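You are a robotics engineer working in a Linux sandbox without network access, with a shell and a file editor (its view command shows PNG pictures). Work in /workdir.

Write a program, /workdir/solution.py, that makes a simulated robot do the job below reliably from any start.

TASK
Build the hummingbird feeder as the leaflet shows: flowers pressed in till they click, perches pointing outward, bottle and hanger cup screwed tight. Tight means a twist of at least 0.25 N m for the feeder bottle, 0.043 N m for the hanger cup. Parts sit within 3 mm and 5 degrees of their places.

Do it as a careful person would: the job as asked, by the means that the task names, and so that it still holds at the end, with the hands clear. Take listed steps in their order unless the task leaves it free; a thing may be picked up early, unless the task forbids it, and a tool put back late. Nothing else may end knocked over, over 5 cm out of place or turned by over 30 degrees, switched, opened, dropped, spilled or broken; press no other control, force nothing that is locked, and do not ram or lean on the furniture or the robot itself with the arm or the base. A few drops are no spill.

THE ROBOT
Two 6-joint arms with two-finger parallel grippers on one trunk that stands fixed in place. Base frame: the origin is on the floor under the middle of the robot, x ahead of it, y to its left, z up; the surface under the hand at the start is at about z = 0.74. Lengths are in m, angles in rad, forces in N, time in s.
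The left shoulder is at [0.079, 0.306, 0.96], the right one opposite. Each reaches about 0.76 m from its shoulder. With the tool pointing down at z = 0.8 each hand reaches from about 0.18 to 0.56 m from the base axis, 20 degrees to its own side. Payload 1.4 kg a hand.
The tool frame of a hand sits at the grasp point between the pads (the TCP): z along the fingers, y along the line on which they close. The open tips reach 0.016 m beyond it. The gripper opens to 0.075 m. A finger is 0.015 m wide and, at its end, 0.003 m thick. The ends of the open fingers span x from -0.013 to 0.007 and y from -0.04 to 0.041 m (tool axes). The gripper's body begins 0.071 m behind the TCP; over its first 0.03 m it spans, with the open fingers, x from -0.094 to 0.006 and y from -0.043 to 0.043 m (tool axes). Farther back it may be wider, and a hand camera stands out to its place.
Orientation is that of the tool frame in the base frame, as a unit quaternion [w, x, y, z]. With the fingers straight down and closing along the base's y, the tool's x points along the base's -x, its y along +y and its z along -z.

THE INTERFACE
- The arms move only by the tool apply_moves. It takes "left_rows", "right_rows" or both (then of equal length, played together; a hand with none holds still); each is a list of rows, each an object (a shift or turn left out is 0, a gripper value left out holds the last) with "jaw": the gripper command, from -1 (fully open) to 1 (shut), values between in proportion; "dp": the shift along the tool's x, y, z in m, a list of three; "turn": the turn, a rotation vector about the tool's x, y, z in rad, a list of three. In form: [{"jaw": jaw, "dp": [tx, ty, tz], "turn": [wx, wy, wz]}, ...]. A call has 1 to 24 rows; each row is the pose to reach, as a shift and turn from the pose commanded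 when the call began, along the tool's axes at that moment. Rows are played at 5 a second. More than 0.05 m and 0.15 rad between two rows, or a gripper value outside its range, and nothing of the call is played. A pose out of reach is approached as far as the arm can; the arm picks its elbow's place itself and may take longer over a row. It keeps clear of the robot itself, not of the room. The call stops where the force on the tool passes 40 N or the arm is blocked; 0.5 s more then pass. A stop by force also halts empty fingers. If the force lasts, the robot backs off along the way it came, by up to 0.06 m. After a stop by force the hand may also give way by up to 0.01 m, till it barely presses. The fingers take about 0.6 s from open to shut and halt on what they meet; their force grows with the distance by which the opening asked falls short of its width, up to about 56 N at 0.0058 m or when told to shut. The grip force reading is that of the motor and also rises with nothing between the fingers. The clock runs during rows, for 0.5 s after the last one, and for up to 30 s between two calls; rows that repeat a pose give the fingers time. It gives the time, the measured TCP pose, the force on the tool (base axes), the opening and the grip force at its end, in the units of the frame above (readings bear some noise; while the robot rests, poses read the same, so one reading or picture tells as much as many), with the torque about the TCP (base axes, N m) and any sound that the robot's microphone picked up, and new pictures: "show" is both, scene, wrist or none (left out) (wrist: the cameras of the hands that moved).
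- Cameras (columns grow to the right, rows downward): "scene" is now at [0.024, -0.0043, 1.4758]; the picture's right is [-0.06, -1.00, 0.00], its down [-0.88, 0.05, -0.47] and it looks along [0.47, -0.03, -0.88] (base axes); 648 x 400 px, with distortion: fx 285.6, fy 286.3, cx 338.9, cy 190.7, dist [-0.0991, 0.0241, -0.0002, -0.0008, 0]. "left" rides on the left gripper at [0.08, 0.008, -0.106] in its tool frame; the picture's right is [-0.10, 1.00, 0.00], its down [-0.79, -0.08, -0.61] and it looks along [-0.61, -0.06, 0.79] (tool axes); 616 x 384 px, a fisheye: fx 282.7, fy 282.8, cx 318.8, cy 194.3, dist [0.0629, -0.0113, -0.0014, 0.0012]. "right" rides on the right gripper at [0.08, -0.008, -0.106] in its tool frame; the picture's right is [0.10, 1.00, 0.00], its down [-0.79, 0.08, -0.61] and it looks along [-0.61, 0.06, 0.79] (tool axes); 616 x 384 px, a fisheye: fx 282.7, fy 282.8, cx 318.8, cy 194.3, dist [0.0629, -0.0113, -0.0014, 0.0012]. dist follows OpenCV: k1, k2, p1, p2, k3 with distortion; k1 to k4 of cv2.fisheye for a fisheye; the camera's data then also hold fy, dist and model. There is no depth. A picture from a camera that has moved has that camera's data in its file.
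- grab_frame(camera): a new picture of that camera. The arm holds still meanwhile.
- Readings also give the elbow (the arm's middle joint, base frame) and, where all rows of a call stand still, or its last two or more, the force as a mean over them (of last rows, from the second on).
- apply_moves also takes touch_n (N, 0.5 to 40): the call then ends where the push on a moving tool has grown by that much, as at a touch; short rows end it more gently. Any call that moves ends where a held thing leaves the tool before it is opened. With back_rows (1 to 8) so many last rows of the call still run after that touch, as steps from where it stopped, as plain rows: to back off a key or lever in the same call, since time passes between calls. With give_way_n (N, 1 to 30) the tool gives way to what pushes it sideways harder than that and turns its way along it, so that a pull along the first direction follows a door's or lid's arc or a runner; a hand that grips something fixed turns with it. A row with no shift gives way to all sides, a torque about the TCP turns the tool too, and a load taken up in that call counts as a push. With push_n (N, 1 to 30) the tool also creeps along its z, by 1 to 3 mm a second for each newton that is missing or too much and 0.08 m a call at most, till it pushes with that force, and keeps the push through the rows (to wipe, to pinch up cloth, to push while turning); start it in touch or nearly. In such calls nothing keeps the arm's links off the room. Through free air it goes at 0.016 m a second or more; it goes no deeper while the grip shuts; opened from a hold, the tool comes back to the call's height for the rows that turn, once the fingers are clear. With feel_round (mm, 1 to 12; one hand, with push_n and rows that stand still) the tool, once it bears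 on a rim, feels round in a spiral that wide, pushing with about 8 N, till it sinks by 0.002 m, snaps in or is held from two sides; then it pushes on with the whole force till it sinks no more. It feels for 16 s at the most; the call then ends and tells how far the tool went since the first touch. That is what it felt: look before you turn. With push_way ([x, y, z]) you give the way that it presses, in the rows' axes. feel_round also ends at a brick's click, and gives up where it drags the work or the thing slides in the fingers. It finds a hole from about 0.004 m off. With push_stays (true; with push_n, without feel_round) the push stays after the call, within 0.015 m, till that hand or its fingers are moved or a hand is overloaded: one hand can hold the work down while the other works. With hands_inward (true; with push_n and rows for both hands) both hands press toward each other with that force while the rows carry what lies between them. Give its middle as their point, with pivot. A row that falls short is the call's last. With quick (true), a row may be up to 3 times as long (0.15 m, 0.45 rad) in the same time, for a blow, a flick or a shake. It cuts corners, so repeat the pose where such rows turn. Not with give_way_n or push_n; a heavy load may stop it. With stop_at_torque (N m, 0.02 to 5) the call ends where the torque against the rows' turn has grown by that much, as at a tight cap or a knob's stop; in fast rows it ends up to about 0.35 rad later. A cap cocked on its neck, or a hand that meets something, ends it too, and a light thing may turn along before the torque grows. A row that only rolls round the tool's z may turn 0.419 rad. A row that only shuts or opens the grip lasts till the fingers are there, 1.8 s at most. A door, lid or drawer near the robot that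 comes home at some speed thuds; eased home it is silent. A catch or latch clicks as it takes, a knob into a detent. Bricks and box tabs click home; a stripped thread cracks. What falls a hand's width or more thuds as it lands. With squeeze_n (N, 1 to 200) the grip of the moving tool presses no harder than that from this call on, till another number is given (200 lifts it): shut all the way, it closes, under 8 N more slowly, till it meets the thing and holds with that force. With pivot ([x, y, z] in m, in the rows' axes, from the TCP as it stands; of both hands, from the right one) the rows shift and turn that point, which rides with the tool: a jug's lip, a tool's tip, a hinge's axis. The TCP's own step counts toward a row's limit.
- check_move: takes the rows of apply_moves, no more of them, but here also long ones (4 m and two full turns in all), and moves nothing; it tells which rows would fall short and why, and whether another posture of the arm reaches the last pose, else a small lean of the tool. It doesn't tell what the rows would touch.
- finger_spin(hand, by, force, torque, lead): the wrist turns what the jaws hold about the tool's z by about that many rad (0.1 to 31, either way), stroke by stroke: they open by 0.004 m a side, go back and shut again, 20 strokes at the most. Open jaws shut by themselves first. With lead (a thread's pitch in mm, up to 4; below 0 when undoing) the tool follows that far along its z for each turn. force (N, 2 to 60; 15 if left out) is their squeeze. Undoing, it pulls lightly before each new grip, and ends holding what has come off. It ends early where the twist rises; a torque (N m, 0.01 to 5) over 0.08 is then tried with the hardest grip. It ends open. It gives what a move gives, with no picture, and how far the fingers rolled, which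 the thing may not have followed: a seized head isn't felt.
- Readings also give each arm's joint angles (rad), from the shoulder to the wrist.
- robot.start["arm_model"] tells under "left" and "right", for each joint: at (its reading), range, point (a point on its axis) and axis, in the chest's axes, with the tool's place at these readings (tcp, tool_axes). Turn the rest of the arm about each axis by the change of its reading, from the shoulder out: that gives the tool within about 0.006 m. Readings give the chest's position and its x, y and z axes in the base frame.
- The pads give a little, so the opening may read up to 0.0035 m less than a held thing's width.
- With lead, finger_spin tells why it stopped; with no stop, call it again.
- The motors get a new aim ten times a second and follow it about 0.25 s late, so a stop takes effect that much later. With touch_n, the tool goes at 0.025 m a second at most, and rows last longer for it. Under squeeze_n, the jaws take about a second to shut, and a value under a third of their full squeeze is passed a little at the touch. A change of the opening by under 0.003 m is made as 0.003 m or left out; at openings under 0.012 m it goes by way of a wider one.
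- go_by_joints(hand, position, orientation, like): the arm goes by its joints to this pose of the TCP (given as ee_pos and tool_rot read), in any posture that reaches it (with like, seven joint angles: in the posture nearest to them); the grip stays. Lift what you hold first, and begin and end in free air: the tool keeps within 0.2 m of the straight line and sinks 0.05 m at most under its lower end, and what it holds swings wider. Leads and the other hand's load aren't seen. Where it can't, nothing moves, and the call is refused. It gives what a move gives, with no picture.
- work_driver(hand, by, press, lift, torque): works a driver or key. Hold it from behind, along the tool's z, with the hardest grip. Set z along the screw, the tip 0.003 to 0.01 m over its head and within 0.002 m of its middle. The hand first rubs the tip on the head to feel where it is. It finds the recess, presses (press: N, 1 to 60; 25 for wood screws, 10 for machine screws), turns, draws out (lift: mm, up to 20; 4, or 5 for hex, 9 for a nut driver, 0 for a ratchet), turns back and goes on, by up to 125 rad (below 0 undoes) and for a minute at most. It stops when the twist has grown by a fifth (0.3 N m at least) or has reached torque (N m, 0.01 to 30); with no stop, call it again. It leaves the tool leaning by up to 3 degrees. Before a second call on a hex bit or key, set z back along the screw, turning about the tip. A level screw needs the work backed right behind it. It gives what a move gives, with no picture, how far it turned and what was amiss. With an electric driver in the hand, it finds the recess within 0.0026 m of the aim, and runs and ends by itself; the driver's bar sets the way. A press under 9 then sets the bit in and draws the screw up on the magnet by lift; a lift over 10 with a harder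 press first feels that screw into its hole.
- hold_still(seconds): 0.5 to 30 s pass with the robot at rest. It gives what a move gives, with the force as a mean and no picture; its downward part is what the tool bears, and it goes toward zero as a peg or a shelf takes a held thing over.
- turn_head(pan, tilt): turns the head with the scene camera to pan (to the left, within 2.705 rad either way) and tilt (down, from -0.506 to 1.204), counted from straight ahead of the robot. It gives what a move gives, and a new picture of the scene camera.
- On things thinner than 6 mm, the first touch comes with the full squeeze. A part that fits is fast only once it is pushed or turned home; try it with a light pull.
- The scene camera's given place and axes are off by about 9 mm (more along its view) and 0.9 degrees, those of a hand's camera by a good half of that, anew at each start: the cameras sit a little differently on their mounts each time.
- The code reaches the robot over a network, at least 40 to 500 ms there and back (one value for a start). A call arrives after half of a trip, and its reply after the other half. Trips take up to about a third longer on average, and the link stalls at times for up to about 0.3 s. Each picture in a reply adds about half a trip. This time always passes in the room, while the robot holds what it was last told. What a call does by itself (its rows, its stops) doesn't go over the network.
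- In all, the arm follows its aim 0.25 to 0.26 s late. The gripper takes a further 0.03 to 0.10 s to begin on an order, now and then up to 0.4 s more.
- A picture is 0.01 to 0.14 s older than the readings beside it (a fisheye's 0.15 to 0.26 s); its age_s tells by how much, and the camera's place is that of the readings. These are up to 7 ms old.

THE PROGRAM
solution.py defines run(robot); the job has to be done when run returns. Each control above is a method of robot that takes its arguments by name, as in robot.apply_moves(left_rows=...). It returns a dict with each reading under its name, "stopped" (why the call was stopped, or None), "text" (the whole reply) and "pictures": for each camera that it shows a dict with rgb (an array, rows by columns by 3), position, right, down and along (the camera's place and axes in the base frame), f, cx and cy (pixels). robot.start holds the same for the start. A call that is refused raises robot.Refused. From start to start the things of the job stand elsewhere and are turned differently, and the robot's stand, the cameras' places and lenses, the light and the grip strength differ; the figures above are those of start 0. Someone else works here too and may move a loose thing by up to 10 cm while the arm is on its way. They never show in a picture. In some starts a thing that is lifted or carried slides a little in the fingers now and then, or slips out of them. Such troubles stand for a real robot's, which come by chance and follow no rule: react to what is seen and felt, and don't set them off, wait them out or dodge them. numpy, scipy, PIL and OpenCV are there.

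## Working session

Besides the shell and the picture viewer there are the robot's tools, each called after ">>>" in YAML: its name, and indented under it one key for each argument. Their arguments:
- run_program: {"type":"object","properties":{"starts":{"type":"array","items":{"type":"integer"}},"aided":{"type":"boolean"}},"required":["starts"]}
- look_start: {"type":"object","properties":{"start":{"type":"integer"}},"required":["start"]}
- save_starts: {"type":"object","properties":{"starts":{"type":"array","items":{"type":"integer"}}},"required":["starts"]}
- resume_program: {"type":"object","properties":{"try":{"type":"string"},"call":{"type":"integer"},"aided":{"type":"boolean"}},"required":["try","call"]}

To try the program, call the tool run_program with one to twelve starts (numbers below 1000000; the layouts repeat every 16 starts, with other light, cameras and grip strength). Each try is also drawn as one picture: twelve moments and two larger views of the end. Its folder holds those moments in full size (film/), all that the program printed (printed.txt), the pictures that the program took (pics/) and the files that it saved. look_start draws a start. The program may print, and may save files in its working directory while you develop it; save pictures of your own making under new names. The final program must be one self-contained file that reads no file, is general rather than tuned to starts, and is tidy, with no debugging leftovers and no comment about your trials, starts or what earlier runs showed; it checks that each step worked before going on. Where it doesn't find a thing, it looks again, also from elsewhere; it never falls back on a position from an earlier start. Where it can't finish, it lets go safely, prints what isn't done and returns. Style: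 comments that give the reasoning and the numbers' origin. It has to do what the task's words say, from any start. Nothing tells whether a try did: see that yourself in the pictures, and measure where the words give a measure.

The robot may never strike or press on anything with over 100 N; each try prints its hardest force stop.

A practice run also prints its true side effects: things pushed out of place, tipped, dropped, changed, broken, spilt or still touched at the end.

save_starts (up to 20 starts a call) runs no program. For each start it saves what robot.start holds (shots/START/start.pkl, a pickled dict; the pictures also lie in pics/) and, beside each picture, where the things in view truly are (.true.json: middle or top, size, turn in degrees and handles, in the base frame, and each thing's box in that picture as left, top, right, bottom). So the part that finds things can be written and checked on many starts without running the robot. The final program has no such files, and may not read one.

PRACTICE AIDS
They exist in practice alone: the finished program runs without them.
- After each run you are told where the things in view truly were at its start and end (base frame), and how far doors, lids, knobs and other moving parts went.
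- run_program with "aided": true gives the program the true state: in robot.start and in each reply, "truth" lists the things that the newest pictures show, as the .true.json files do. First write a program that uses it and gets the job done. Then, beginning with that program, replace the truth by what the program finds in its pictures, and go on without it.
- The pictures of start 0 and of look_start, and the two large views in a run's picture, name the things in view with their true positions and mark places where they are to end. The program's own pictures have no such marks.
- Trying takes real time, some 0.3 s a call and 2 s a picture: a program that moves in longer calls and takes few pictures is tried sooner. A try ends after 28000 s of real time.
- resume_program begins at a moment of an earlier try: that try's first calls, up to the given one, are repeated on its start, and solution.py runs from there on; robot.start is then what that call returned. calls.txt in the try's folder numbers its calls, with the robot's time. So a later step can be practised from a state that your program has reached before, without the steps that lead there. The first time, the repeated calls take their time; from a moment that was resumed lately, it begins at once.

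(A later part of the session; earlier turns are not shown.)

```bash
cd /workdir; cat dev/geo.py; cat dev/models.py; cat dev/dimfit.py; cat dev/load.py
```

```text
import numpy as np, cv2
from scipy.spatial import Delaunay
from kin import *
def xf(M,P): return np.asarray(P)@M[:3,:3].T+M[:3,3]
def unit(v): return v/np.linalg.norm(v,axis=-1,keepdims=True)
def ring(r,n,c=(0,0),a0=0.0,true=False):
    a=a0+np.arange(n)*2*np.pi/n
    if not true: r=r*(1+(np.pi/n)**2/3)
    return np.c_[c[0]+r*np.cos(a),c[1]+r*np.sin(a)]
def loft(loops,closed=False):
    """loops: list of (n,3), counter-clockwise seen from above, going up on the outside"""
    n=len(loops[0]);V=np.vstack(loops);F=[];m=len(loops)
    i=np.arange(n);j=(i+1)%n
    for k in range(m if closed else m-1):
        a,b=k*n,(k+1)%m*n
        F+=[np.c_[a+i,a+j,b+j],np.c_[a+i,b+j,b+i]]
    if not closed:
        V=np.vstack([V,loops[0].mean(0),loops[-1].mean(0)])
        F+=[np.c_[np.full(n,m*n),j,i],np.c_[np.full(n,m*n+1),(m-1)*n+i,(m-1)*n+j]]
    return V,np.vstack(F)
def at(P,z): return np.c_[P,np.full(len(P),z)]
def lathe(prof,n,closed=False,c=(0,0),a0=0.0,true=False): return loft([at(ring(r,n,c,a0,true),z) for r,z in prof],closed)
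def square(prof,closed=False): return lathe([(h*2**.5,z) for h,z in prof],4,closed,a0=np.pi/4,true=True)
def plate(outer,holes,z0,z1):
    P=np.vstack([outer]+holes);tri=Delaunay(P).simplices
    own=np.concatenate([np.full(len(l),k) for k,l in enumerate([outer]+holes)])
    tri=tri[~((own[tri]==own[tri[:,:1]]).all(1)&(own[tri[:,0]]>0))]
    n=len(P);F=[tri[:,::-1],tri+n];s=0
    for k,l in enumerate([outer]+holes):
        i=s+np.arange(len(l));j=np.roll(i,-1 if k==0 else 1);s+=len(l)
        F+=[np.c_[i,j,j+n],np.c_[i,j+n,i+n]]
    return np.vstack([at(P,z0),at(P,z1)]),np.vstack(F)
def moved(s,M): return xf(M,s[0]),s[1]
class Mesh:
    def __init__(s,solids):
        V=[];F=[];C=[];n=0
        for (v,f),c in solids:
            V.append(v);F.append(f+n);C+=[c]*len(f);n+=len(v)
        s.V=np.vstack(V);s.F=np.vstack(F);s.C=np.array(C)
        t=s.V[s.F];s.N=unit(np.cross(t[:,1]-t[:,0],t[:,2]-t[:,0]))
        e=np.vstack([s.F[:,[0,1]],s.F[:,[1,2]],s.F[:,[2,0]]]);f=np.tile(np.arange(len(s.F)),3)
        e.sort(1);o=np.lexsort(e.T);e,f=e[o],f[o]
        s.E=e[::2];s.EF=f.reshape(-1,2)
        assert (e[::2]==e[1::2]).all()
        cs=(s.N[s.EF[:,0]]*s.N[s.EF[:,1]]).sum(1)
        keep=cs<0.99999;s.E,s.EF,s.sharp=s.E[keep],s.EF[keep],cs[keep]<0.5
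class View:
    def __init__(s,pic,name=''):
        s.name=name;s.rgb=pic['rgb'];s.img=cv2.GaussianBlur(pic['rgb'].astype(np.float32),(0,0),0.6)
        R=np.c_[pic['right'],pic['down'],pic['along']];u,_,vt=np.linalg.svd(R)
        s.pose=T(u@vt,pic['position']);s.read=s.pose.copy()
        s.f=np.array([pic['f'],pic['fy']]);s.c=np.array([pic['cx'],pic['cy']]);s.k=np.array(pic['dist'],float);s.fish=pic['model']=='fisheye'
    def proj(s,P):
        x,y,z=P[...,0],P[...,1],P[...,2];k=s.k
        if s.fish:
            r=np.hypot(x,y)+1e-12;t=np.arctan2(r,z);t2=t*t
            g=t*(1+t2*(k[0]+t2*(k[1]+t2*(k[2]+t2*k[3]))))/r
            return np.stack([x*g,y*g],-1)*s.f+s.c
        x=x/z;y=y/z;r2=x*x+y*y;g=1+r2*(k[0]+r2*(k[1]+r2*k[4]))
        return np.stack([x*g+2*k[2]*x*y+k[3]*(r2+2*x*x),y*g+k[2]*(r2+2*y*y)+2*k[3]*x*y],-1)*s.f+s.c
    def pix(s,P): return s.proj(xf(inv(s.pose),P))
    def rays(s,uv):
        uv=np.asarray(uv,float).reshape(-1,2);w=(uv-s.c)/s.f;g=w.copy()
        for _ in range(8):
            if s.fish:
                t=np.linalg.norm(g,axis=1,keepdims=True)+1e-12;d=np.c_[g/t*np.sin(t),np.cos(t)]
            else: d=np.c_[g,np.ones(len(g))]
            g=g+(w-(s.proj(d)-s.c)/s.f)*(0.8 if s.fish else 1)
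        return unit(d)
    def on_plane(s,uv,z):
        d=s.rays(uv)@s.pose[:3,:3].T;o=s.pose[:3,3];return o+d*((z-o[2])/d[:,2])[:,None]
def cast(tris,D):
    """tris (m,3,3) in camera frame, front facing; D (p,3) unit rays -> distance, index"""
    a,b,c=tris[:,0],tris[:,1],tris[:,2];D=D.astype(np.float32)
    hit=None
    for u,v in((a,b),(b,c),(c,a)):
        h=D@np.cross(u,v).T.astype(np.float32)<=0
        hit=h if hit is None else hit&h
    i,j=np.nonzero(hit);n=np.cross(b-a,c-a)
    t=(n*a).sum(1)[j]/((n[j]*D[i]).sum(1)-1e-20)
    o=np.argsort(-t);o=o[t[o]>0]
    dist=np.full(len(D),np.inf);idx=np.full(len(D),-1);dist[i[o]]=t[o];idx[i[o]]=j[o]
    return dist,idx
def contour(view,bodies,step=3.0,creases=True):
    """bodies: list of (mesh,pose). returns per body dict of visible edge samples"""
    W=inv(view.pose);tris=[];cols=[];loc=[]
    for m,P in bodies:
        M=W@P;V=xf(M,m.V);front=((m.N@M[:3,:3].T)*V[m.F[:,0]]).sum(1)<0
        tris.append(V[m.F[front]]);cols.append(m.C[front]);loc.append((V,front))
    tris=np.vstack(tris);cols=np.concatenate(cols+[['']]);out=[]
    for (m,P),(V,front) in zip(bodies,loc):
        f=front[m.EF];sil=f[:,0]!=f[:,1]
        e=np.nonzero(sil|(m.sharp&f.all(1)&creases))[0]
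        A,B=V[m.E[e,0]],V[m.E[e,1]];L=np.linalg.norm(view.proj(A)-view.proj(B),axis=1)
        cum=np.r_[0,np.cumsum(L)];pos=np.arange(step/2,cum[-1],step);k=np.searchsorted(cum,pos)-1
        t=((pos-cum[k])/L[k])[:,None];e=e[k];X=A[k]*(1-t)+B[k]*t;tan=unit(B[k]-A[k])
        u=view.proj(X);d=unit(view.proj(X+1e-5*tan)-u);n=np.c_[d[:,1],-d[:,0]]
        side=unit(np.cross(tan,X));side*=np.sign(((view.proj(X+1e-5*side)-u)*n).sum(1))[:,None]
        r=np.linalg.norm(X,axis=1);D=X/r[:,None];eps=0.7/view.f[0]
        d0,i0=cast(tris,unit(D-eps*side));d1,i1=cast(tris,unit(D+eps*side))
        ok=(np.minimum(d0,d1)>r-0.002)&(u>4).all(1)&(u<np.array(view.rgb.shape[1::-1])-5).all(1)
        flip=d1<d0;n[flip]*=-1
        ci,co=cols[np.where(flip,i1,i0)],cols[np.where(flip,i0,i1)]
        step_=np.abs(np.minimum(d0,9)-np.minimum(d1,9))>0.002
        ok&=(ci!='')&(step_|m.sharp[e]|(ci!=co))
        out.append(dict(e=e[ok],t=t[ok],u=u[ok],n=n[ok],ci=ci[ok],co=co[ok],jump=step_[ok]))
    return out
def edge_pts(m,c): return m.V[m.E[c['e'],0]]*(1-c['t'])+m.V[m.E[c['e'],1]]*c['t']
def search(view,u,n,reach):
    ts=np.arange(-reach-1,reach+1.01,0.5);P=(u[:,None]+n[:,None]*ts[None,:,None]).astype(np.float32)
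    S=cv2.remap(view.img,P[...,0],P[...,1],cv2.INTER_CUBIC)
    g=np.linalg.norm(S[:,2:]-S[:,:-2],axis=2);ts=ts[1:-1]
    pk=(g[:,1:-1]>=g[:,:-2])&(g[:,1:-1]>g[:,2:])
    sc=pk*np.sqrt(g[:,1:-1])*np.exp(-0.5*(ts[1:-1]/(0.6*reach))**2)
    k=sc.argmax(1)+1;i=np.arange(len(u));a,b,c=g[i,k-1],g[i,k],g[i,k+1]
    return ts[k]+0.25*(a-c)/(a-2*b+c-1e-6),b*(sc.max(1)>0)
def draw(view,bodies,z=3,box=None,step=3.0):
    cs=contour(view,bodies,step)
    U=np.vstack([c['u'] for c in cs])
    if box is None: box=np.r_[np.maximum(U.min(0)-12,0),U.max(0)+12].astype(int)
    im=cv2.resize(view.rgb[box[1]:box[3],box[0]:box[2],::-1],None,fx=z,fy=z,interpolation=cv2.INTER_CUBIC)
    for p in ((U-box[:2]+0.5)*z-0.5).round().astype(int): cv2.circle(im,tuple(p.tolist()),1,(255,255,0),-1)
    return im
def tile(ims,cols,out):
    h=max(i.shape[0] for i in ims);w=max(i.shape[1] for i in ims)
    ims=[cv2.copyMakeBorder(i,0,h-i.shape[0],0,w-i.shape[1],0) for i in ims]
    while len(ims)%cols: ims.append(np.zeros_like(ims[0]))
    cv2.imwrite(out,np.vstack([np.hstack(ims[i:i+cols]) for i in range(0,len(ims),cols)]))
def nudge(M,x): return M@T(rv(x[3:]),x[:3])
from geo import *
mm=1e-3
A3=np.arange(3)*2*np.pi/3
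def scaled(solids): return Mesh([((v*mm,f),c) for (v,f),c in solids])
def cover(R=57,t=2.5,rh=7.5,P=40,ro=22,ri=18,H=18):
    return scaled([(plate(ring(R,48),[ring(ri+1,24)]+[ring(rh,16,(P*np.cos(a),P*np.sin(a))) for a in A3],0,t),'red'),
        (lathe([(ro,0.01),(ro,H),(ri,H),(ri,0.01)],32,True),'red')])
def basin(R=57,Ri=54,H=28,fl=3,co=16,ci=13,Hc=40,P=40,to=6.5,ti=4,Ht=32,S=65,so=8.5,si=5,s0=0.01,s1=24):
    s=[(lathe([(R,0),(R,H),(Ri,H),(Ri,fl)],48),'clear'),(lathe([(co,fl),(co,Hc),(ci,Hc),(ci,fl)],24,True),'clear')]
    for a in A3:
        s.append((lathe([(to,fl),(to,Ht),(ti,Ht),(ti,fl)],16,True,(P*np.cos(a),P*np.sin(a))),'clear'))
        s.append((moved(square([(so,s0),(so,s1),(si,s1),(si,s0)],True),T(Rz(a))@T(p=(S,0,0))),'red'))
    return scaled(s)
ZS=[16,8,0,-10,-20,-30,-42,-56]
def fingers(width=75,z0=15,xa=5,xb=7,m0=-5,m1=-9,m2=-13,m3=-19,m4=-27,m5=-38,m6=-58,m7=-90,t0=2,t1=3,t2=4,t3=6,t4=9,t5=13,t6=18,t7=24,i0=0,i7=1):
    loops=[]
    for k in range(7,-1,-1):
        z=ZS[k] if k else z0;u=(16-ZS[k])/72;x1=xa+(xb-xa)*u;x0=[m0,m1,m2,m3,m4,m5,m6,m7][k];t=[t0,t1,t2,t3,t4,t5,t6,t7][k];i=i0+(i7-i0)*u
        loops.append(at(np.array([[x1,i],[x1,t],[x0,t],[x0,i]])+[0,width/2],z))
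    V,F=loft(loops)
    return scaled([((V,F),'dark'),((V*[1,-1,1],F[:,::-1]),'dark')])
def rod(a,b,r,n=10):
    a,b=np.array(a,float),np.array(b,float);d=b-a;L=np.linalg.norm(d)
    return moved(lathe([(r,0),(r,L)],n),T(Rot.align_vectors([d/L],[[0,0,1]])[0].as_matrix(),a))
def flower(H=23.5,h=15,rs=3.6,ch=1,pc=8,pr=4.6):
    s=[(lathe([(rs-ch,0),(rs,ch*1.3),(rs,h+1)],12),'yellow'),(lathe([(pc,h+.01),(pc,H-.01)],6,true=True),'yellow')]
    return scaled(s+[(lathe([(pr,h),(pr,H)],12,c=c),'yellow') for c in ring(pc,6,true=True)])
def perch(bx=6.5,by=6.5,H=34,h=17,p=4.7,pt=3.2,ht=3,zr=23,L=34,r=2.3,W=21,r2=2.5):
    b=[at(np.array([[bx,by],[-bx,by],[-bx,-by],[bx,-by]]),z) for z in(h,H)]
    return scaled([(loft(b),'green'),(square([(pt,0),(p,ht),(p,h+1)]),'green'),(rod([0,0,zr],[L,0,zr],r),'green'),(rod([L,-W,zr],[L,W,zr],r2),'green')])
def cup(rb=8,hb=13,R=23,H=35,Ri=21.5,rr=8,zr=49.5,w=1.4,ri=4):
    c=ring(rr,12);tor=moved(lathe([(rr+w*np.cos(a),w*np.sin(a)) for a in np.arange(6)*np.pi/3],14,True),T(Rx(np.pi/2),[0,0,zr]))
    return scaled([(lathe([(ri,9),(ri,0),(rb,0),(rb,hb),(R,hb),(R,H),(Ri,H),(Ri,hb+2)],24),'copper'),(rod([0,0,hb],[0,0,zr-rr],w,6),'copper'),(tor,'copper')])
def bottle(rn=12.5,hn=20,r0=18,R=30.3,h1=32,h2=120,r3=19,h3=133,rc=15,hc=137,rs=4,H=147):
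    return scaled([(lathe([(rn,0),(rn,hn+1)],20),'red'),(lathe([(r0,hn),(R,h1),(R,h2),(r3,h3)],8,true=True,a0=np.pi/8),'red'),(lathe([(rc,h3-1),(rc,hc)],20),'red'),(lathe([(rs,hc-1),(rs,H)],10),'red')])
from models import *
import inspect
from scipy.optimize import least_squares
def dimfit(build,par,free,views,poses,sched,sig=None,verbose=True,minstr=8,only=None):
    """each view has its own object pose (world frame, camera fixed)"""
    par=dict(par)
    for reach,fitdims in sched:
        m=build(**par);ms=[build(**{**par,k:par[k]+0.01}) for k in free] if fitdims else []
        nf=len(ms);n=len(views);H=np.zeros((nf+6*n,)*2);g=np.zeros(nf+6*n);stat=[]
        for i,(v,P) in enumerate(zip(views,poses)):
            c=contour(v,[(m,P)],2.0)[0]
            if only: 
                k=only(c);c={a:b[k] for a,b in c.items()}
            X=edge_pts(m,c);r,st=search(v,c['u'],c['n'],reach)
            f=lambda Q,Y:((v.pix(xf(Q,Y))-c['u'])*c['n']).sum(1)
            J=np.zeros((len(X),nf+6*n))
            for k,mk in enumerate(ms):
                Y=mk.V[m.E[c['e'],0]]*(1-c['t'])+mk.V[m.E[c['e'],1]]*c['t'];J[:,k]=f(P,Y)/0.01
            for k in range(6): J[:,nf+6*i+k]=f(nudge(P,np.eye(6)[k]*1e-6),X)/1e-6
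            w=np.clip(st/minstr-0.5,0,1)/(1+(r/(0.25*reach))**2)**2
            H+=J.T@(J*w[:,None]);g+=J.T@(w*r);stat.append((len(r),round(float(np.median(np.abs(r[st>minstr]))),2)))
        H+=np.diag([2.0]*nf+[1e4]*3*0+([1e4]*3+[30]*3)*n)
        x=np.linalg.solve(H,g)
        for k in range(nf): par[free[k]]+=x[k]
        poses=[nudge(P,x[nf+6*i:nf+6*i+6]) for i,P in enumerate(poses)]
    if verbose: print({k:round(float(v),2) for k,v in par.items()},stat)
    return par,poses
def defaults(f): return {k:float(p.default) for k,p in inspect.signature(f).parameters.items()}
def dimfit2(build,par,free,views,P,sched,psig=(.01,.01,.01,.1,.1,.1),vs=(0.0007,0.004),only=None,minstr=8,creases=True,occ=None,dw=1.0):
    """shared object pose P; every view has a pose nuisance"""
    par=dict(par);n=len(views);acc=np.zeros((n+1,6));P0=P.copy()
    for reach,fitdims in sched:
        m=build(**par);ms=[build(**{**par,k:par[k]+0.01}) for k in free] if fitdims else []
        nf=len(ms);N=nf+6*n+6;H=np.zeros((N,N));g=np.zeros(N);stat=[]
        for i,v in enumerate(views):
            Pi=nudge(P,acc[i])
            c=contour(v,[(m,Pi)]+(occ(v) if occ else []),2.0,creases)[0]
            if only:
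                k=only(c);c={a:b[k] for a,b in c.items()}
            if not len(c['u']): continue
            X=edge_pts(m,c);r,st=search(v,c['u'],c['n'],reach)
            f=lambda Q,Y:((v.pix(xf(Q,Y))-c['u'])*c['n']).sum(1)
            J=np.zeros((len(X),N))
            for k,mk in enumerate(ms):
                Y=mk.V[m.E[c['e'],0]]*(1-c['t'])+mk.V[m.E[c['e'],1]]*c['t'];J[:,k]=f(Pi,Y)/0.01
            for k in range(6): J[:,N-6+k]=J[:,nf+6*i+k]=f(nudge(Pi,np.eye(6)[k]*1e-6),X)/1e-6
            w=np.clip(st/minstr-0.5,0,1)/(1+(r/(0.3*reach))**2)**2/(0.3*reach)**2
            H+=J.T@(J*w[:,None]);g+=J.T@(w*r);stat.append(round(float(np.median(np.abs(r))),2))
        pw=np.r_[[vs[0]]*3+[vs[1]]*3];pw=np.r_[np.tile(pw,n),psig]**-2.
        H+=np.diag(np.r_[[dw]*nf,pw]);g[nf:]-=pw*acc.ravel()
        x=np.linalg.solve(H,g)
        for k in range(nf): par[free[k]]+=x[k]
        acc+=x[nf:].reshape(-1,6);P=nudge(P,x[-6:])
    print({k:round(float(v),2) for k,v in par.items()},stat)
    return par,P,[nudge(P,a) for a in acc[:-1]]
import sys; sys.path.insert(0,'/workdir/dev')
from cal3 import *
from models import *
import glob,json
CAL=pickle.load(open('/workdir/tmp/cal3.pkl','rb'))['005_start5']
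def hand(side,M):
    q=ik(side,M);return model(side,CAL[side],q,grav(side,q),np.zeros(6))
def calview(pic,side,name=''):
    v=View(pic,name);H,C=hand(side,v.read@inv(mount0(side)));v.pose=H@C;v.side=side;return v
def views006():
    names=[]
    for n,k in [('flower',7),('basin',5),('fboard',3),('basin',7),('bottle',8),('cup',9),('perch',9),('pboard',4),('rack',3)]: names+=[n]*k
    fs=[f for f in sorted(glob.glob('/workdir/runs/006_start5/pics/*.png')) if 'scene' not in f and '000_' not in f]
    out={}
    for n,f in zip(names,fs):
        pic=json.load(open(f[:-3]+'json'));pic['rgb']=cv2.imread(f)[:,:,::-1].copy()
        out.setdefault(n,[]).append(calview(pic,'left' if 'left' in f else 'right',f))
    return out
```

```bash
cd /workdir; cat dev/cal3.py; cat dev/cal1.py | head -80; ls tmp; cat shots/0/pics/000_scene.true.json | head -c 3500
```

```text
import sys; sys.path.insert(0,'dev')
from geo import *
import pickle
np.set_printoptions(precision=2,suppress=True,linewidth=190)
P0=T(Rz(np.radians(124-90)),[0.274,0.066,0.74])
def mount0(side):
    s=SG[side];R=np.c_[[0.1*s,1,0],[-0.79,0.08*s,-0.61],[-0.61,0.06*s,0.79]];u,_,vt=np.linalg.svd(R);return T(u@vt,[0.08,-0.008*s,-0.106])
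def grav(side,q):
    F=fk(side,q,True);s=SG[side]
    com=[(1,[0,0,.13],1.2),(2,[.12,0,.05],0.9),(3,[.05,0,.03],0.45),(4,[0,0,0],0.35),(5,[-.03,0,-.10],0.8)]
    ax=[F[0][:3,2]*s,F[1][:3,1],F[2][:3,1],F[3][:3,1],-s*F[4][:3,2],s*F[5][:3,2]]
    org=[F[i][:3,3] for i in range(5)]+[F[4][:3,3]]
    t=np.zeros(6)
    for k,c,m in com:
        p=xf(F[k],c)
        for j in range(k+1): t[j]+=ax[j]@np.cross(p-org[j],[0,0,-9.8*m])
    return t
def model(side,x,q,g,s):
    dq=x[:6]+x[18:24]*g+x[24:30]*np.tanh(g/0.05)+x[30:36]*s
    B=T(p=[0.06,-0.3*SG[side],0.92])
    return nudge(B,x[12:18])@inv(B)@fk(side,q+dq),nudge(mount0(side),x[6:12])
def gn(f,x,it=3):
    for _ in range(it):
        r=f(x);J=np.stack([(f(x+e*1e-6)-r)/1e-6 for e in np.eye(len(x))],1);x=x-np.linalg.lstsq(J,r,rcond=None)[0]
    return x
if __name__=='__main__':
  out=pickle.load(open('tmp/cal1.pkl','rb'));cal={}
  for run in out:
    D={}
    for side in SG:
        R=[r for r in out[run] if r['cam']==side and r['q']>0.65 and not r['tag'].startswith('jaw')]
        Q=np.array([joints_of(r['read'],side) for r in R])
        Q1=np.array([ik(side,pose_of(r['read'],side)) for r in R])
        Q2=np.array([ik(side,r['vpose']@inv(mount0(side))) for r in R])
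        print('joint vs pose',(Q-Q1).std(0)*1e3,'joint vs cam',(Q-Q2).std(0)*1e3,(Q-Q2).mean(0)*1e3)
        D[side]=[[(q,grav(side,q),np.clip((ik(side,r['cmd'][side])-q)/0.004,-1,1),inv(r['vpose'])@r['P']) for r,q in zip(R,QQ)] for QQ in(Q,Q1,Q2,(Q+Q1+Q2)/3)]
    for which,base in((0,1),(1,1),(2,1),(3,1e-3),(3,1)):
        sig=np.r_[[.03]*6,[.01]*3,[.01]*3,[.002*base]*3,[.01*base,.01*base,1e-6],[.005]*6,[.005]*6,[.005]*6]
        def res(x):
            o=[]
            for k,side in enumerate(SG):
                for q,g,s,O in D[side][which]:
                    H,C=model(side,x[36*k:36*k+36],q,g,s);E=inv(H@C@O)@nudge(P0,x[72:])
                    o.append(np.r_[E[:3,3]/0.0005,rlog(E[:3,:3])/0.003])
            return np.r_[np.ravel(o),x/np.r_[sig,sig,.01,.01,1e-5,1e-5,1e-5,.03]]
        x=gn(res,np.zeros(78),2);e=res(x)[:-78].reshape(-1,6)*([.5]*3+[.172]*3);n=len(D['left'][0])
        print(run,which,base,'rms',e[:n].std(0),e[n:].std(0),'cover',x[72:]*1e3)
    for k in range(2): print((x[36*k:36*k+36]*1e3).reshape(-1,6))
    cal[run]={side:x[36*k:36*k+36] for k,side in enumerate(SG)}
  pickle.dump(cal,open('tmp/cal3.pkl','wb'))
import sys; sys.path.insert(0,'dev')
from dimfit import *
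import pickle,time
np.set_printoptions(precision=4,suppress=True,linewidth=170)
m=cover(t=3,rh=8.1,ro=23.3,ri=18.3,H=17.3)
P0=T(Rz(np.radians(124-90)),[0.274,0.066,0.74])
def fit1(v,P,sched):
    for reach in sched:
        c=contour(v,[(m,P)],2.5)[0];X=edge_pts(m,c);r,st=search(v,c['u'],c['n'],reach)
        f=lambda Q:((v.pix(xf(Q,X))-c['u'])*c['n']).sum(1)
        J=np.stack([f(nudge(P,e*1e-6))/1e-6 for e in np.eye(6)],1)
        w=np.clip(st/8-0.5,0,1)/(1+(r/(0.3*reach))**2)**2
        H=J.T@(J*w[:,None]);P=nudge(P,np.linalg.solve(H+np.diag([1e4]*3+[30*reach**2]*2+[30]),J.T@(w*r)))
    return P,np.mean((np.abs(r)<0.6)&(st>8)),np.linalg.inv(H)*0.3**2
out={}
for run in('005_start5','005_start21'):
    d=pickle.load(open(f'runs/{run}/data.pkl','rb'));res=[]
    for i,p in enumerate(d['pics']):
        if p['cam']=='scene': continue
        v=View(p['pic']);im=v.img
        red=(im[...,0]>2.2*im[...,1])&(im[...,0]>50)
        g=np.stack(np.meshgrid(np.arange(-57,58,4),np.arange(-57,58,4)),-1).reshape(-1,2);rr=np.hypot(*g.T)
        inn=at(g[(rr<55)&(rr>25)],3)*mm;outr=at(ring(62,60),0)*mm
        ui=v.pix(xf(P0,inn));uo=v.pix(xf(P0,outr));best=(-9,)
        def val(u): 
            u=u.round().astype(int);ok=(u>=0).all(1)&(u[:,0]<616)&(u[:,1]<384);return red[u[ok,1],u[ok,0]].mean()
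        for dx in range(-36,37,3):
            for dy in range(-36,37,3):
                sc=val(ui+[dx,dy])-val(uo+[dx,dy])
                if sc>best[0]: best=(sc,dx,dy)
        u0=v.pix(P0[:3,3]);P=P0.copy();P[:3,3]=v.on_plane(u0+best[1:],0.74)[0]
        P,q,C=fit1(v,P,[10,10,8,8,6,6,4,4,3,2,2,2])
        res.append(dict(cam=p['cam'],tag=p['tag'],P=P,q=q,C=C,read=p['read'],cmd=p['cmd'],vpose=v.pose))
    out[run]=res
    print(run,np.round([r['q'] for r in res],2))
pickle.dump(out,open('tmp/cal1.pkl','wb'))
for run in out:
  for r in out[run]:
    if r['tag'].startswith('back5') or r['tag'] in('v4','v5','v6','v7','v8'):
        D=r['P']@inv(P0);V=inv(D)@r['vpose'];E=inv(r['vpose'])@V
        if run=='005_start5': print(r['cam'],r['tag'],E[:3,3]*1e3,np.degrees(rlog(E[:3,:3])),np.round(np.sqrt(np.diag(r['C']))*[1e3,1e3,1e3,57,57,57],2))
a.png
b.png
basin.png
bottle.png
cal1.pkl
cal3.pkl
cup.png
flower.png
g0.png
g1.png
g2.png
g3.png
perch.png
{"time_s": 0.0, "things": [{"name": "feeder basin", "centre": [0.497, -0.066, 0.76], "size": [0.136, 0.131, 0.04], "yaw": 170.0, "tilt": 0, "foot_top_z": [0.74, 0.78], "box": [327, 146, 372, 187]}, {"name": "feeder cover", "centre": [0.427, 0.24, 0.749], "size": [0.114, 0.113, 0.018], "yaw": -121.0, "tilt": 0, "foot_top_z": [0.74, 0.758], "box": [228, 176, 267, 211]}, {"name": "feeder perch", "centre": [0.526, -0.517, 0.747], "size": [0.043, 0.042, 0.034], "yaw": 135.0, "tilt": 34, "foot_top_z": [0.721, 0.773]}, {"name": "feeder perch", "centre": [0.503, -0.237, 0.754], "size": [0.043, 0.042, 0.034], "yaw": 57.0, "tilt": 90, "foot_top_z": [0.727, 0.781], "box": [396, 155, 413, 169]}, {"name": "feeder perch", "centre": [0.437, -0.424, 0.747], "size": [0.043, 0.042, 0.034], "yaw": -76.0, "tilt": 34, "foot_top_z": [0.721, 0.773], "box":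 [460, 170, 477, 182]}, {"name": "feeder flower", "centre": [0.537, 0.044, 0.752], "size": [0.025, 0.025, 0.024], "yaw": 21.0, "tilt": 0, "foot_top_z": [0.74, 0.763], "box": [309, 150, 317, 158]}, {"name": "feeder flower", "centre": [0.582, 0.303, 0.76], "size": [0.025, 0.025, 0.024], "yaw": 163.0, "tilt": 0, "foot_top_z": [0.748, 0.771], "box": [226, 142, 234, 150]}, {"name": "feeder flower", "centre": [0.595, 0.153, 0.752], "size": [0.025, 0.025, 0.024], "yaw": -148.0, "tilt": 0, "foot_top_z": [0.74, 0.763], "box": [275, 137, 282, 145]}, {"name": "feeder bottle", "centre": [0.36, -0.111, 0.767], "size": [0.056, 0.056, 0.147], "yaw": 82.0, "tilt": 90, "foot_top_z": [0.735, 0.8], "box": [360, 177, 381, 228]}, {"name": "hanger cup", "centre": [0.363, -0.239, 0.763], "size": [0.046, 0.046, 0.059], "yaw": 65.0, "tilt": 90, "foot_top_z": [0.74, 0.786], "box": [405, 192, 426, 210]}, {"name": "bottle rack", "centre": [0.43, -0.26, 0.755], "size": [0.19, 0.09, 0.03], "yaw": -90.0, "tilt": 0, "foot_top_z": [0.74, 0.77], "box": [383, 167, 451, 197]}, {"name": "perch board", "centre": [0.555, -0.33, 0.755], "size": [0.23, 0.08, 0.029], "yaw": -90.0, "tilt": 0, "foot_top_z": [0.74, 0.769], "box": [394, 134, 468, 159]}, {"name": "flower board", "centre": [0.559, 0.215, 0.752], "size": [0.22, 0.06, 0.024], "yaw": -91.0, "tilt": 0, "foot_top_z": [0.74, 0.764], "box": [223, 144, 294, 163]}, {"name": "water filter leaflet", "centre": [0.731, -0.29, 0.873], "size": [0.42, 0.193, 0.265], "yaw": 90.0, "tilt": 0, "foot_top_z": [0.74, 1.005], "box": [346, 47, 478, 132]}]}
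```

View /workdir/start0/pics/000_scene.png

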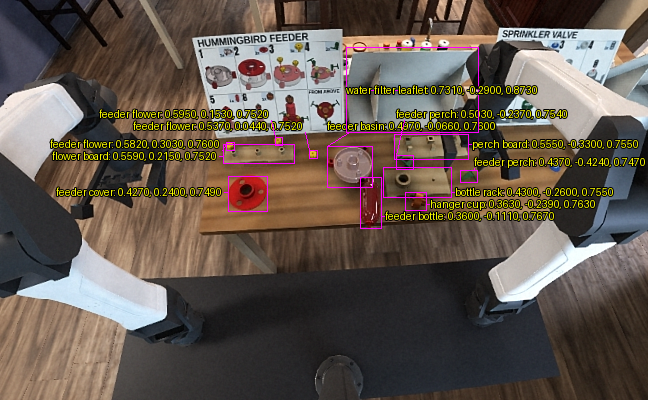

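```bash
cd /workdir; cat > dev/lay.py <<'E'
import json,cv2,numpy as np
for s in range(16):
    t=json.load(open(f'shots/{s}/pics/000_scene.true.json'))['things']
    o=[]
    for x in t:
        n=x['name'].replace('feeder ','').replace('hanger ','')
        if n in('basin','cover','perch','flower','bottle','cup'): o.append(f"{n[:3]}({x['centre'][0]:.2f},{x['centre'][1]:.2f},z{(x['centre'][2]-.74)*1e3:.0f},y{x['yaw']:.0f},t{x['tilt']})")
        elif n=='bottle rack': o.append(f"rack({x['centre'][0]:.2f},{x['centre'][1]:.2f})")
    print(s,' '.join(o))
E
python dev/lay.py; ls runs/004_start7 runs/006_start5/pics | head -30
```

```text
0 bas(0.50,-0.07,z20,y170,t0) cov(0.43,0.24,z9,y-121,t0) per(0.53,-0.52,z7,y135,t34) per(0.50,-0.24,z14,y57,t90) per(0.44,-0.42,z7,y-76,t34) flo(0.54,0.04,z12,y21,t0) flo(0.58,0.30,z20,y163,t0) flo(0.59,0.15,z12,y-148,t0) bot(0.36,-0.11,z27,y82,t90) cup(0.36,-0.24,z23,y65,t90) rack(0.43,-0.26)
1 bas(0.47,-0.02,z20,y91,t0) cov(0.34,0.17,z9,y26,t0) per(0.54,-0.30,z14,y-51,t43) per(0.36,-0.39,z7,y105,t34) per(0.49,-0.45,z14,y-161,t43) flo(0.48,0.33,z12,y28,t0) flo(0.30,0.04,z12,y-11,t0) flo(0.46,0.18,z12,y105,t0) bot(0.49,-0.15,z28,y-173,t90) cup(0.39,-0.43,z27,y53,t45) rack(0.36,-0.23)
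2 bas(0.58,-0.01,z20,y0,t0) cov(0.44,0.08,z9,y-97,t0) per(0.62,-0.19,z11,y97,t46) per(0.63,-0.33,z23,y62,t10) per(0.41,-0.43,z7,y-140,t34) flo(0.48,0.23,z12,y18,t0) flo(0.56,0.23,z12,y167,t0) flo(0.42,-0.04,z12,y5,t0) bot(0.43,-0.24,z35,y72,t90) cup(0.45,-0.10,z23,y179,t90) rack(0.45,-0.25)
3 bas(0.52,-0.11,z20,y-86,t0) cov(0.44,0.09,z9,y-85,t0) per(0.54,-0.45,z15,y111,t34) per(0.48,-0.55,z7,y-124,t34) per(0.34,-0.28,z7,y-175,t34) flo(0.44,0.19,z12,y-4,t0) flo(0.51,0.29,z12,y-29,t0) flo(0.53,0.20,z12,y-23,t0) bot(0.38,-0.18,z28,y84,t90) cup(0.39,-0.40,z27,y156,t43) rack(0.44,-0.30)
4 bas(0.46,-0.03,z20,y-166,t0) cov(0.46,0.20,z9,y37,t0) per(0.57,-0.30,z11,y-167,t46) per(0.63,-0.20,z11,y-91,t22) per(0.53,-0.39,z7,y23,t34) flo(0.65,0.29,z12,y4,t0) flo(0.60,0.24,z20,y149,t0) flo(0.58,0.31,z12,y-147,t0) bot(0.39,-0.25,z28,y-122,t90) cup(0.55,-0.14,z27,y-135,t43) rack(0.48,-0.26)
5 bas(0.42,-0.17,z20,y-90,t0) cov(0.27,0.07,z9,y124,t0) per(0.44,-0.29,z10,y-40,t32) per(0.39,-0.54,z7,y87,t34) per(0.48,-0.41,z11,y160,t22) flo(0.27,-0.07,z12,y-139,t0) flo(0.50,0.20,z12,y-34,t0) flo(0.39,0.08,z12,y31,t0) bot(0.29,-0.20,z28,y42,t90) cup(0.26,-0.41,z23,y-107,t90) rack(0.33,-0.36)
6 bas(0.42,-0.07,z20,y-90,t0) cov(0.32,0.14,z9,y62,t0) per(0.45,-0.20,z11,y-142,t32) per(0.46,-0.34,z25,y160,t0) per(0.48,-0.53,z7,y-85,t34) flo(0.44,0.03,z12,y78,t0) flo(0.49,0.10,z12,y53,t90) flo(0.25,0.04,z12,y-37,t180) bot(0.24,-0.00,z28,y-73,t90) cup(0.32,-0.42,z23,y-170,t90) rack(0.33,-0.26)
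7 bas(0.47,0.03,z20,y-91,t0) cov(0.40,0.31,z9,y-42,t0) per(0.55,-0.13,z15,y151,t34) per(0.55,-0.26,z15,y124,t34) per(0.55,-0.40,z7,y-71,t34) flo(0.47,0.19,z12,y139,t180) flo(0.51,0.36,z12,y28,t0) flo(0.41,0.13,z12,y-102,t0) bot(0.34,-0.26,z28,y66,t90) cup(0.43,-0.30,z23,y86,t90) rack(0.43,-0.16)
8 bas(0.36,0.01,z20,y-95,t0) cov(0.27,0.18,z9,y-83,t0) per(0.40,-0.25,z23,y-15,t10) per(0.26,-0.40,z7,y49,t34) per(0.39,-0.17,z23,y-13,t10) flo(0.28,0.27,z12,y92,t0) flo(0.34,0.20,z12,y170,t180) flo(0.19,0.08,z12,y134,t0) bot(0.18,-0.17,z28,y-1,t90) cup(0.26,-0.21,z31,y122,t90) rack(0.25,-0.21)
9 bas(0.39,-0.12,z20,y-94,t0) cov(0.27,0.07,z9,y42,t0) per(0.41,-0.26,z15,y-153,t34) per(0.34,-0.54,z7,y109,t34) per(0.34,-0.48,z7,y19,t34) flo(0.41,0.29,z12,y-65,t0) flo(0.45,0.17,z12,y149,t0) flo(0.25,-0.15,z12,y-127,t0) bot(0.21,-0.24,z33,y-100,t97) cup(0.23,-0.46,z23,y-76,t90) rack(0.28,-0.31)
10 bas(0.43,-0.06,z20,y-89,t0) cov(0.31,0.18,z9,y-150,t0) per(0.28,-0.24,z7,y-117,t34) per(0.57,-0.31,z13,y108,t78) per(0.38,-0.50,z7,y-34,t34) flo(0.51,0.04,z12,y-125,t0) flo(0.42,0.26,z12,y-95,t0) flo(0.33,-0.08,z12,y-4,t0) bot(0.36,-0.31,z36,y89,t90) cup(0.33,-0.37,z31,y-132,t90) rack(0.37,-0.30)
11 bas(0.42,0.04,z20,y-79,t0) cov(0.34,0.23,z9,y70,t0) per(0.46,-0.42,z7,y-174,t34) per(0.42,-0.17,z25,y72,t0) per(0.23,-0.10,z7,y139,t34) flo(0.36,0.34,z12,y27,t0) flo(0.31,0.11,z12,y20,t0) flo(0.28,0.05,z12,y66,t0) bot(0.25,-0.20,z28,y-107,t90) cup(0.30,-0.29,z23,y-121,t90) rack(0.33,-0.16)
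12 bas(0.58,-0.03,z20,y-93,t0) cov(0.49,0.14,z9,y-96,t0) per(0.43,-0.03,z7,y-175,t34) per(0.64,-0.40,z17,y80,t110) per(0.46,-0.42,z7,y-9,t34) flo(0.39,0.06,z12,y-141,t0) flo(0.49,0.25,z12,y-15,t0) flo(0.54,0.25,z12,y-65,t0) bot(0.38,-0.20,z28,y-79,t90) cup(0.51,-0.28,z31,y106,t90) rack(0.47,-0.24)
13 bas(0.50,-0.01,z20,y66,t0) cov(0.42,0.23,z9,y110,t0) per(0.57,-0.21,z19,y-179,t7) per(0.51,-0.16,z11,y-27,t22) per(0.53,-0.43,z7,y0,t34) flo(0.60,0.21,z12,y142,t0) flo(0.52,0.37,z12,y150,t0) flo(0.53,0.13,z12,y-28,t0) bot(0.35,-0.38,z28,y-139,t90) cup(0.36,-0.26,z31,y173,t90) rack(0.40,-0.23)
14 bas(0.41,-0.01,z20,y-88,t0) cov(0.31,0.24,z9,y69,t0) per(0.24,-0.10,z7,y125,t34) per(0.45,-0.12,z7,y-2,t34) per(0.46,-0.42,z7,y-155,t34) flo(0.41,0.38,z12,y148,t0) flo(0.24,-0.00,z12,y-133,t0) flo(0.44,0.10,z12,y-146,t0) bot(0.27,-0.30,z32,y-95,t95) cup(0.34,-0.44,z23,y-10,t90) rack(0.35,-0.20)
15 bas(0.50,-0.04,z20,y178,t0) cov(0.42,0.17,z9,y5,t0) per(0.56,-0.26,z25,y180,t0) per(0.54,-0.52,z7,y173,t34) per(0.58,-0.18,z7,y-97,t34) flo(0.52,0.34,z12,y-121,t0) flo(0.59,0.09,z20,y-105,t0) flo(0.46,0.28,z12,y152,t0) bot(0.46,-0.13,z27,y76,t90) cup(0.39,-0.44,z23,y-137,t90) rack(0.43,-0.26)
runs/004_start7:
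calls.txt
data.pkl
film
film.png
pics
printed.txt
solution.py

runs/006_start5/pics:
000_left.json
000_left.png
000_right.json
000_right.png
000_scene.json
000_scene.png
004_scene.json
004_scene.png
006_left.json
006_left.png
009_left.json
009_left.png
013_left.json
013_left.png
016_left.json
016_left.png
021_left.json
021_left.png
026_left.json
026_left.png
```

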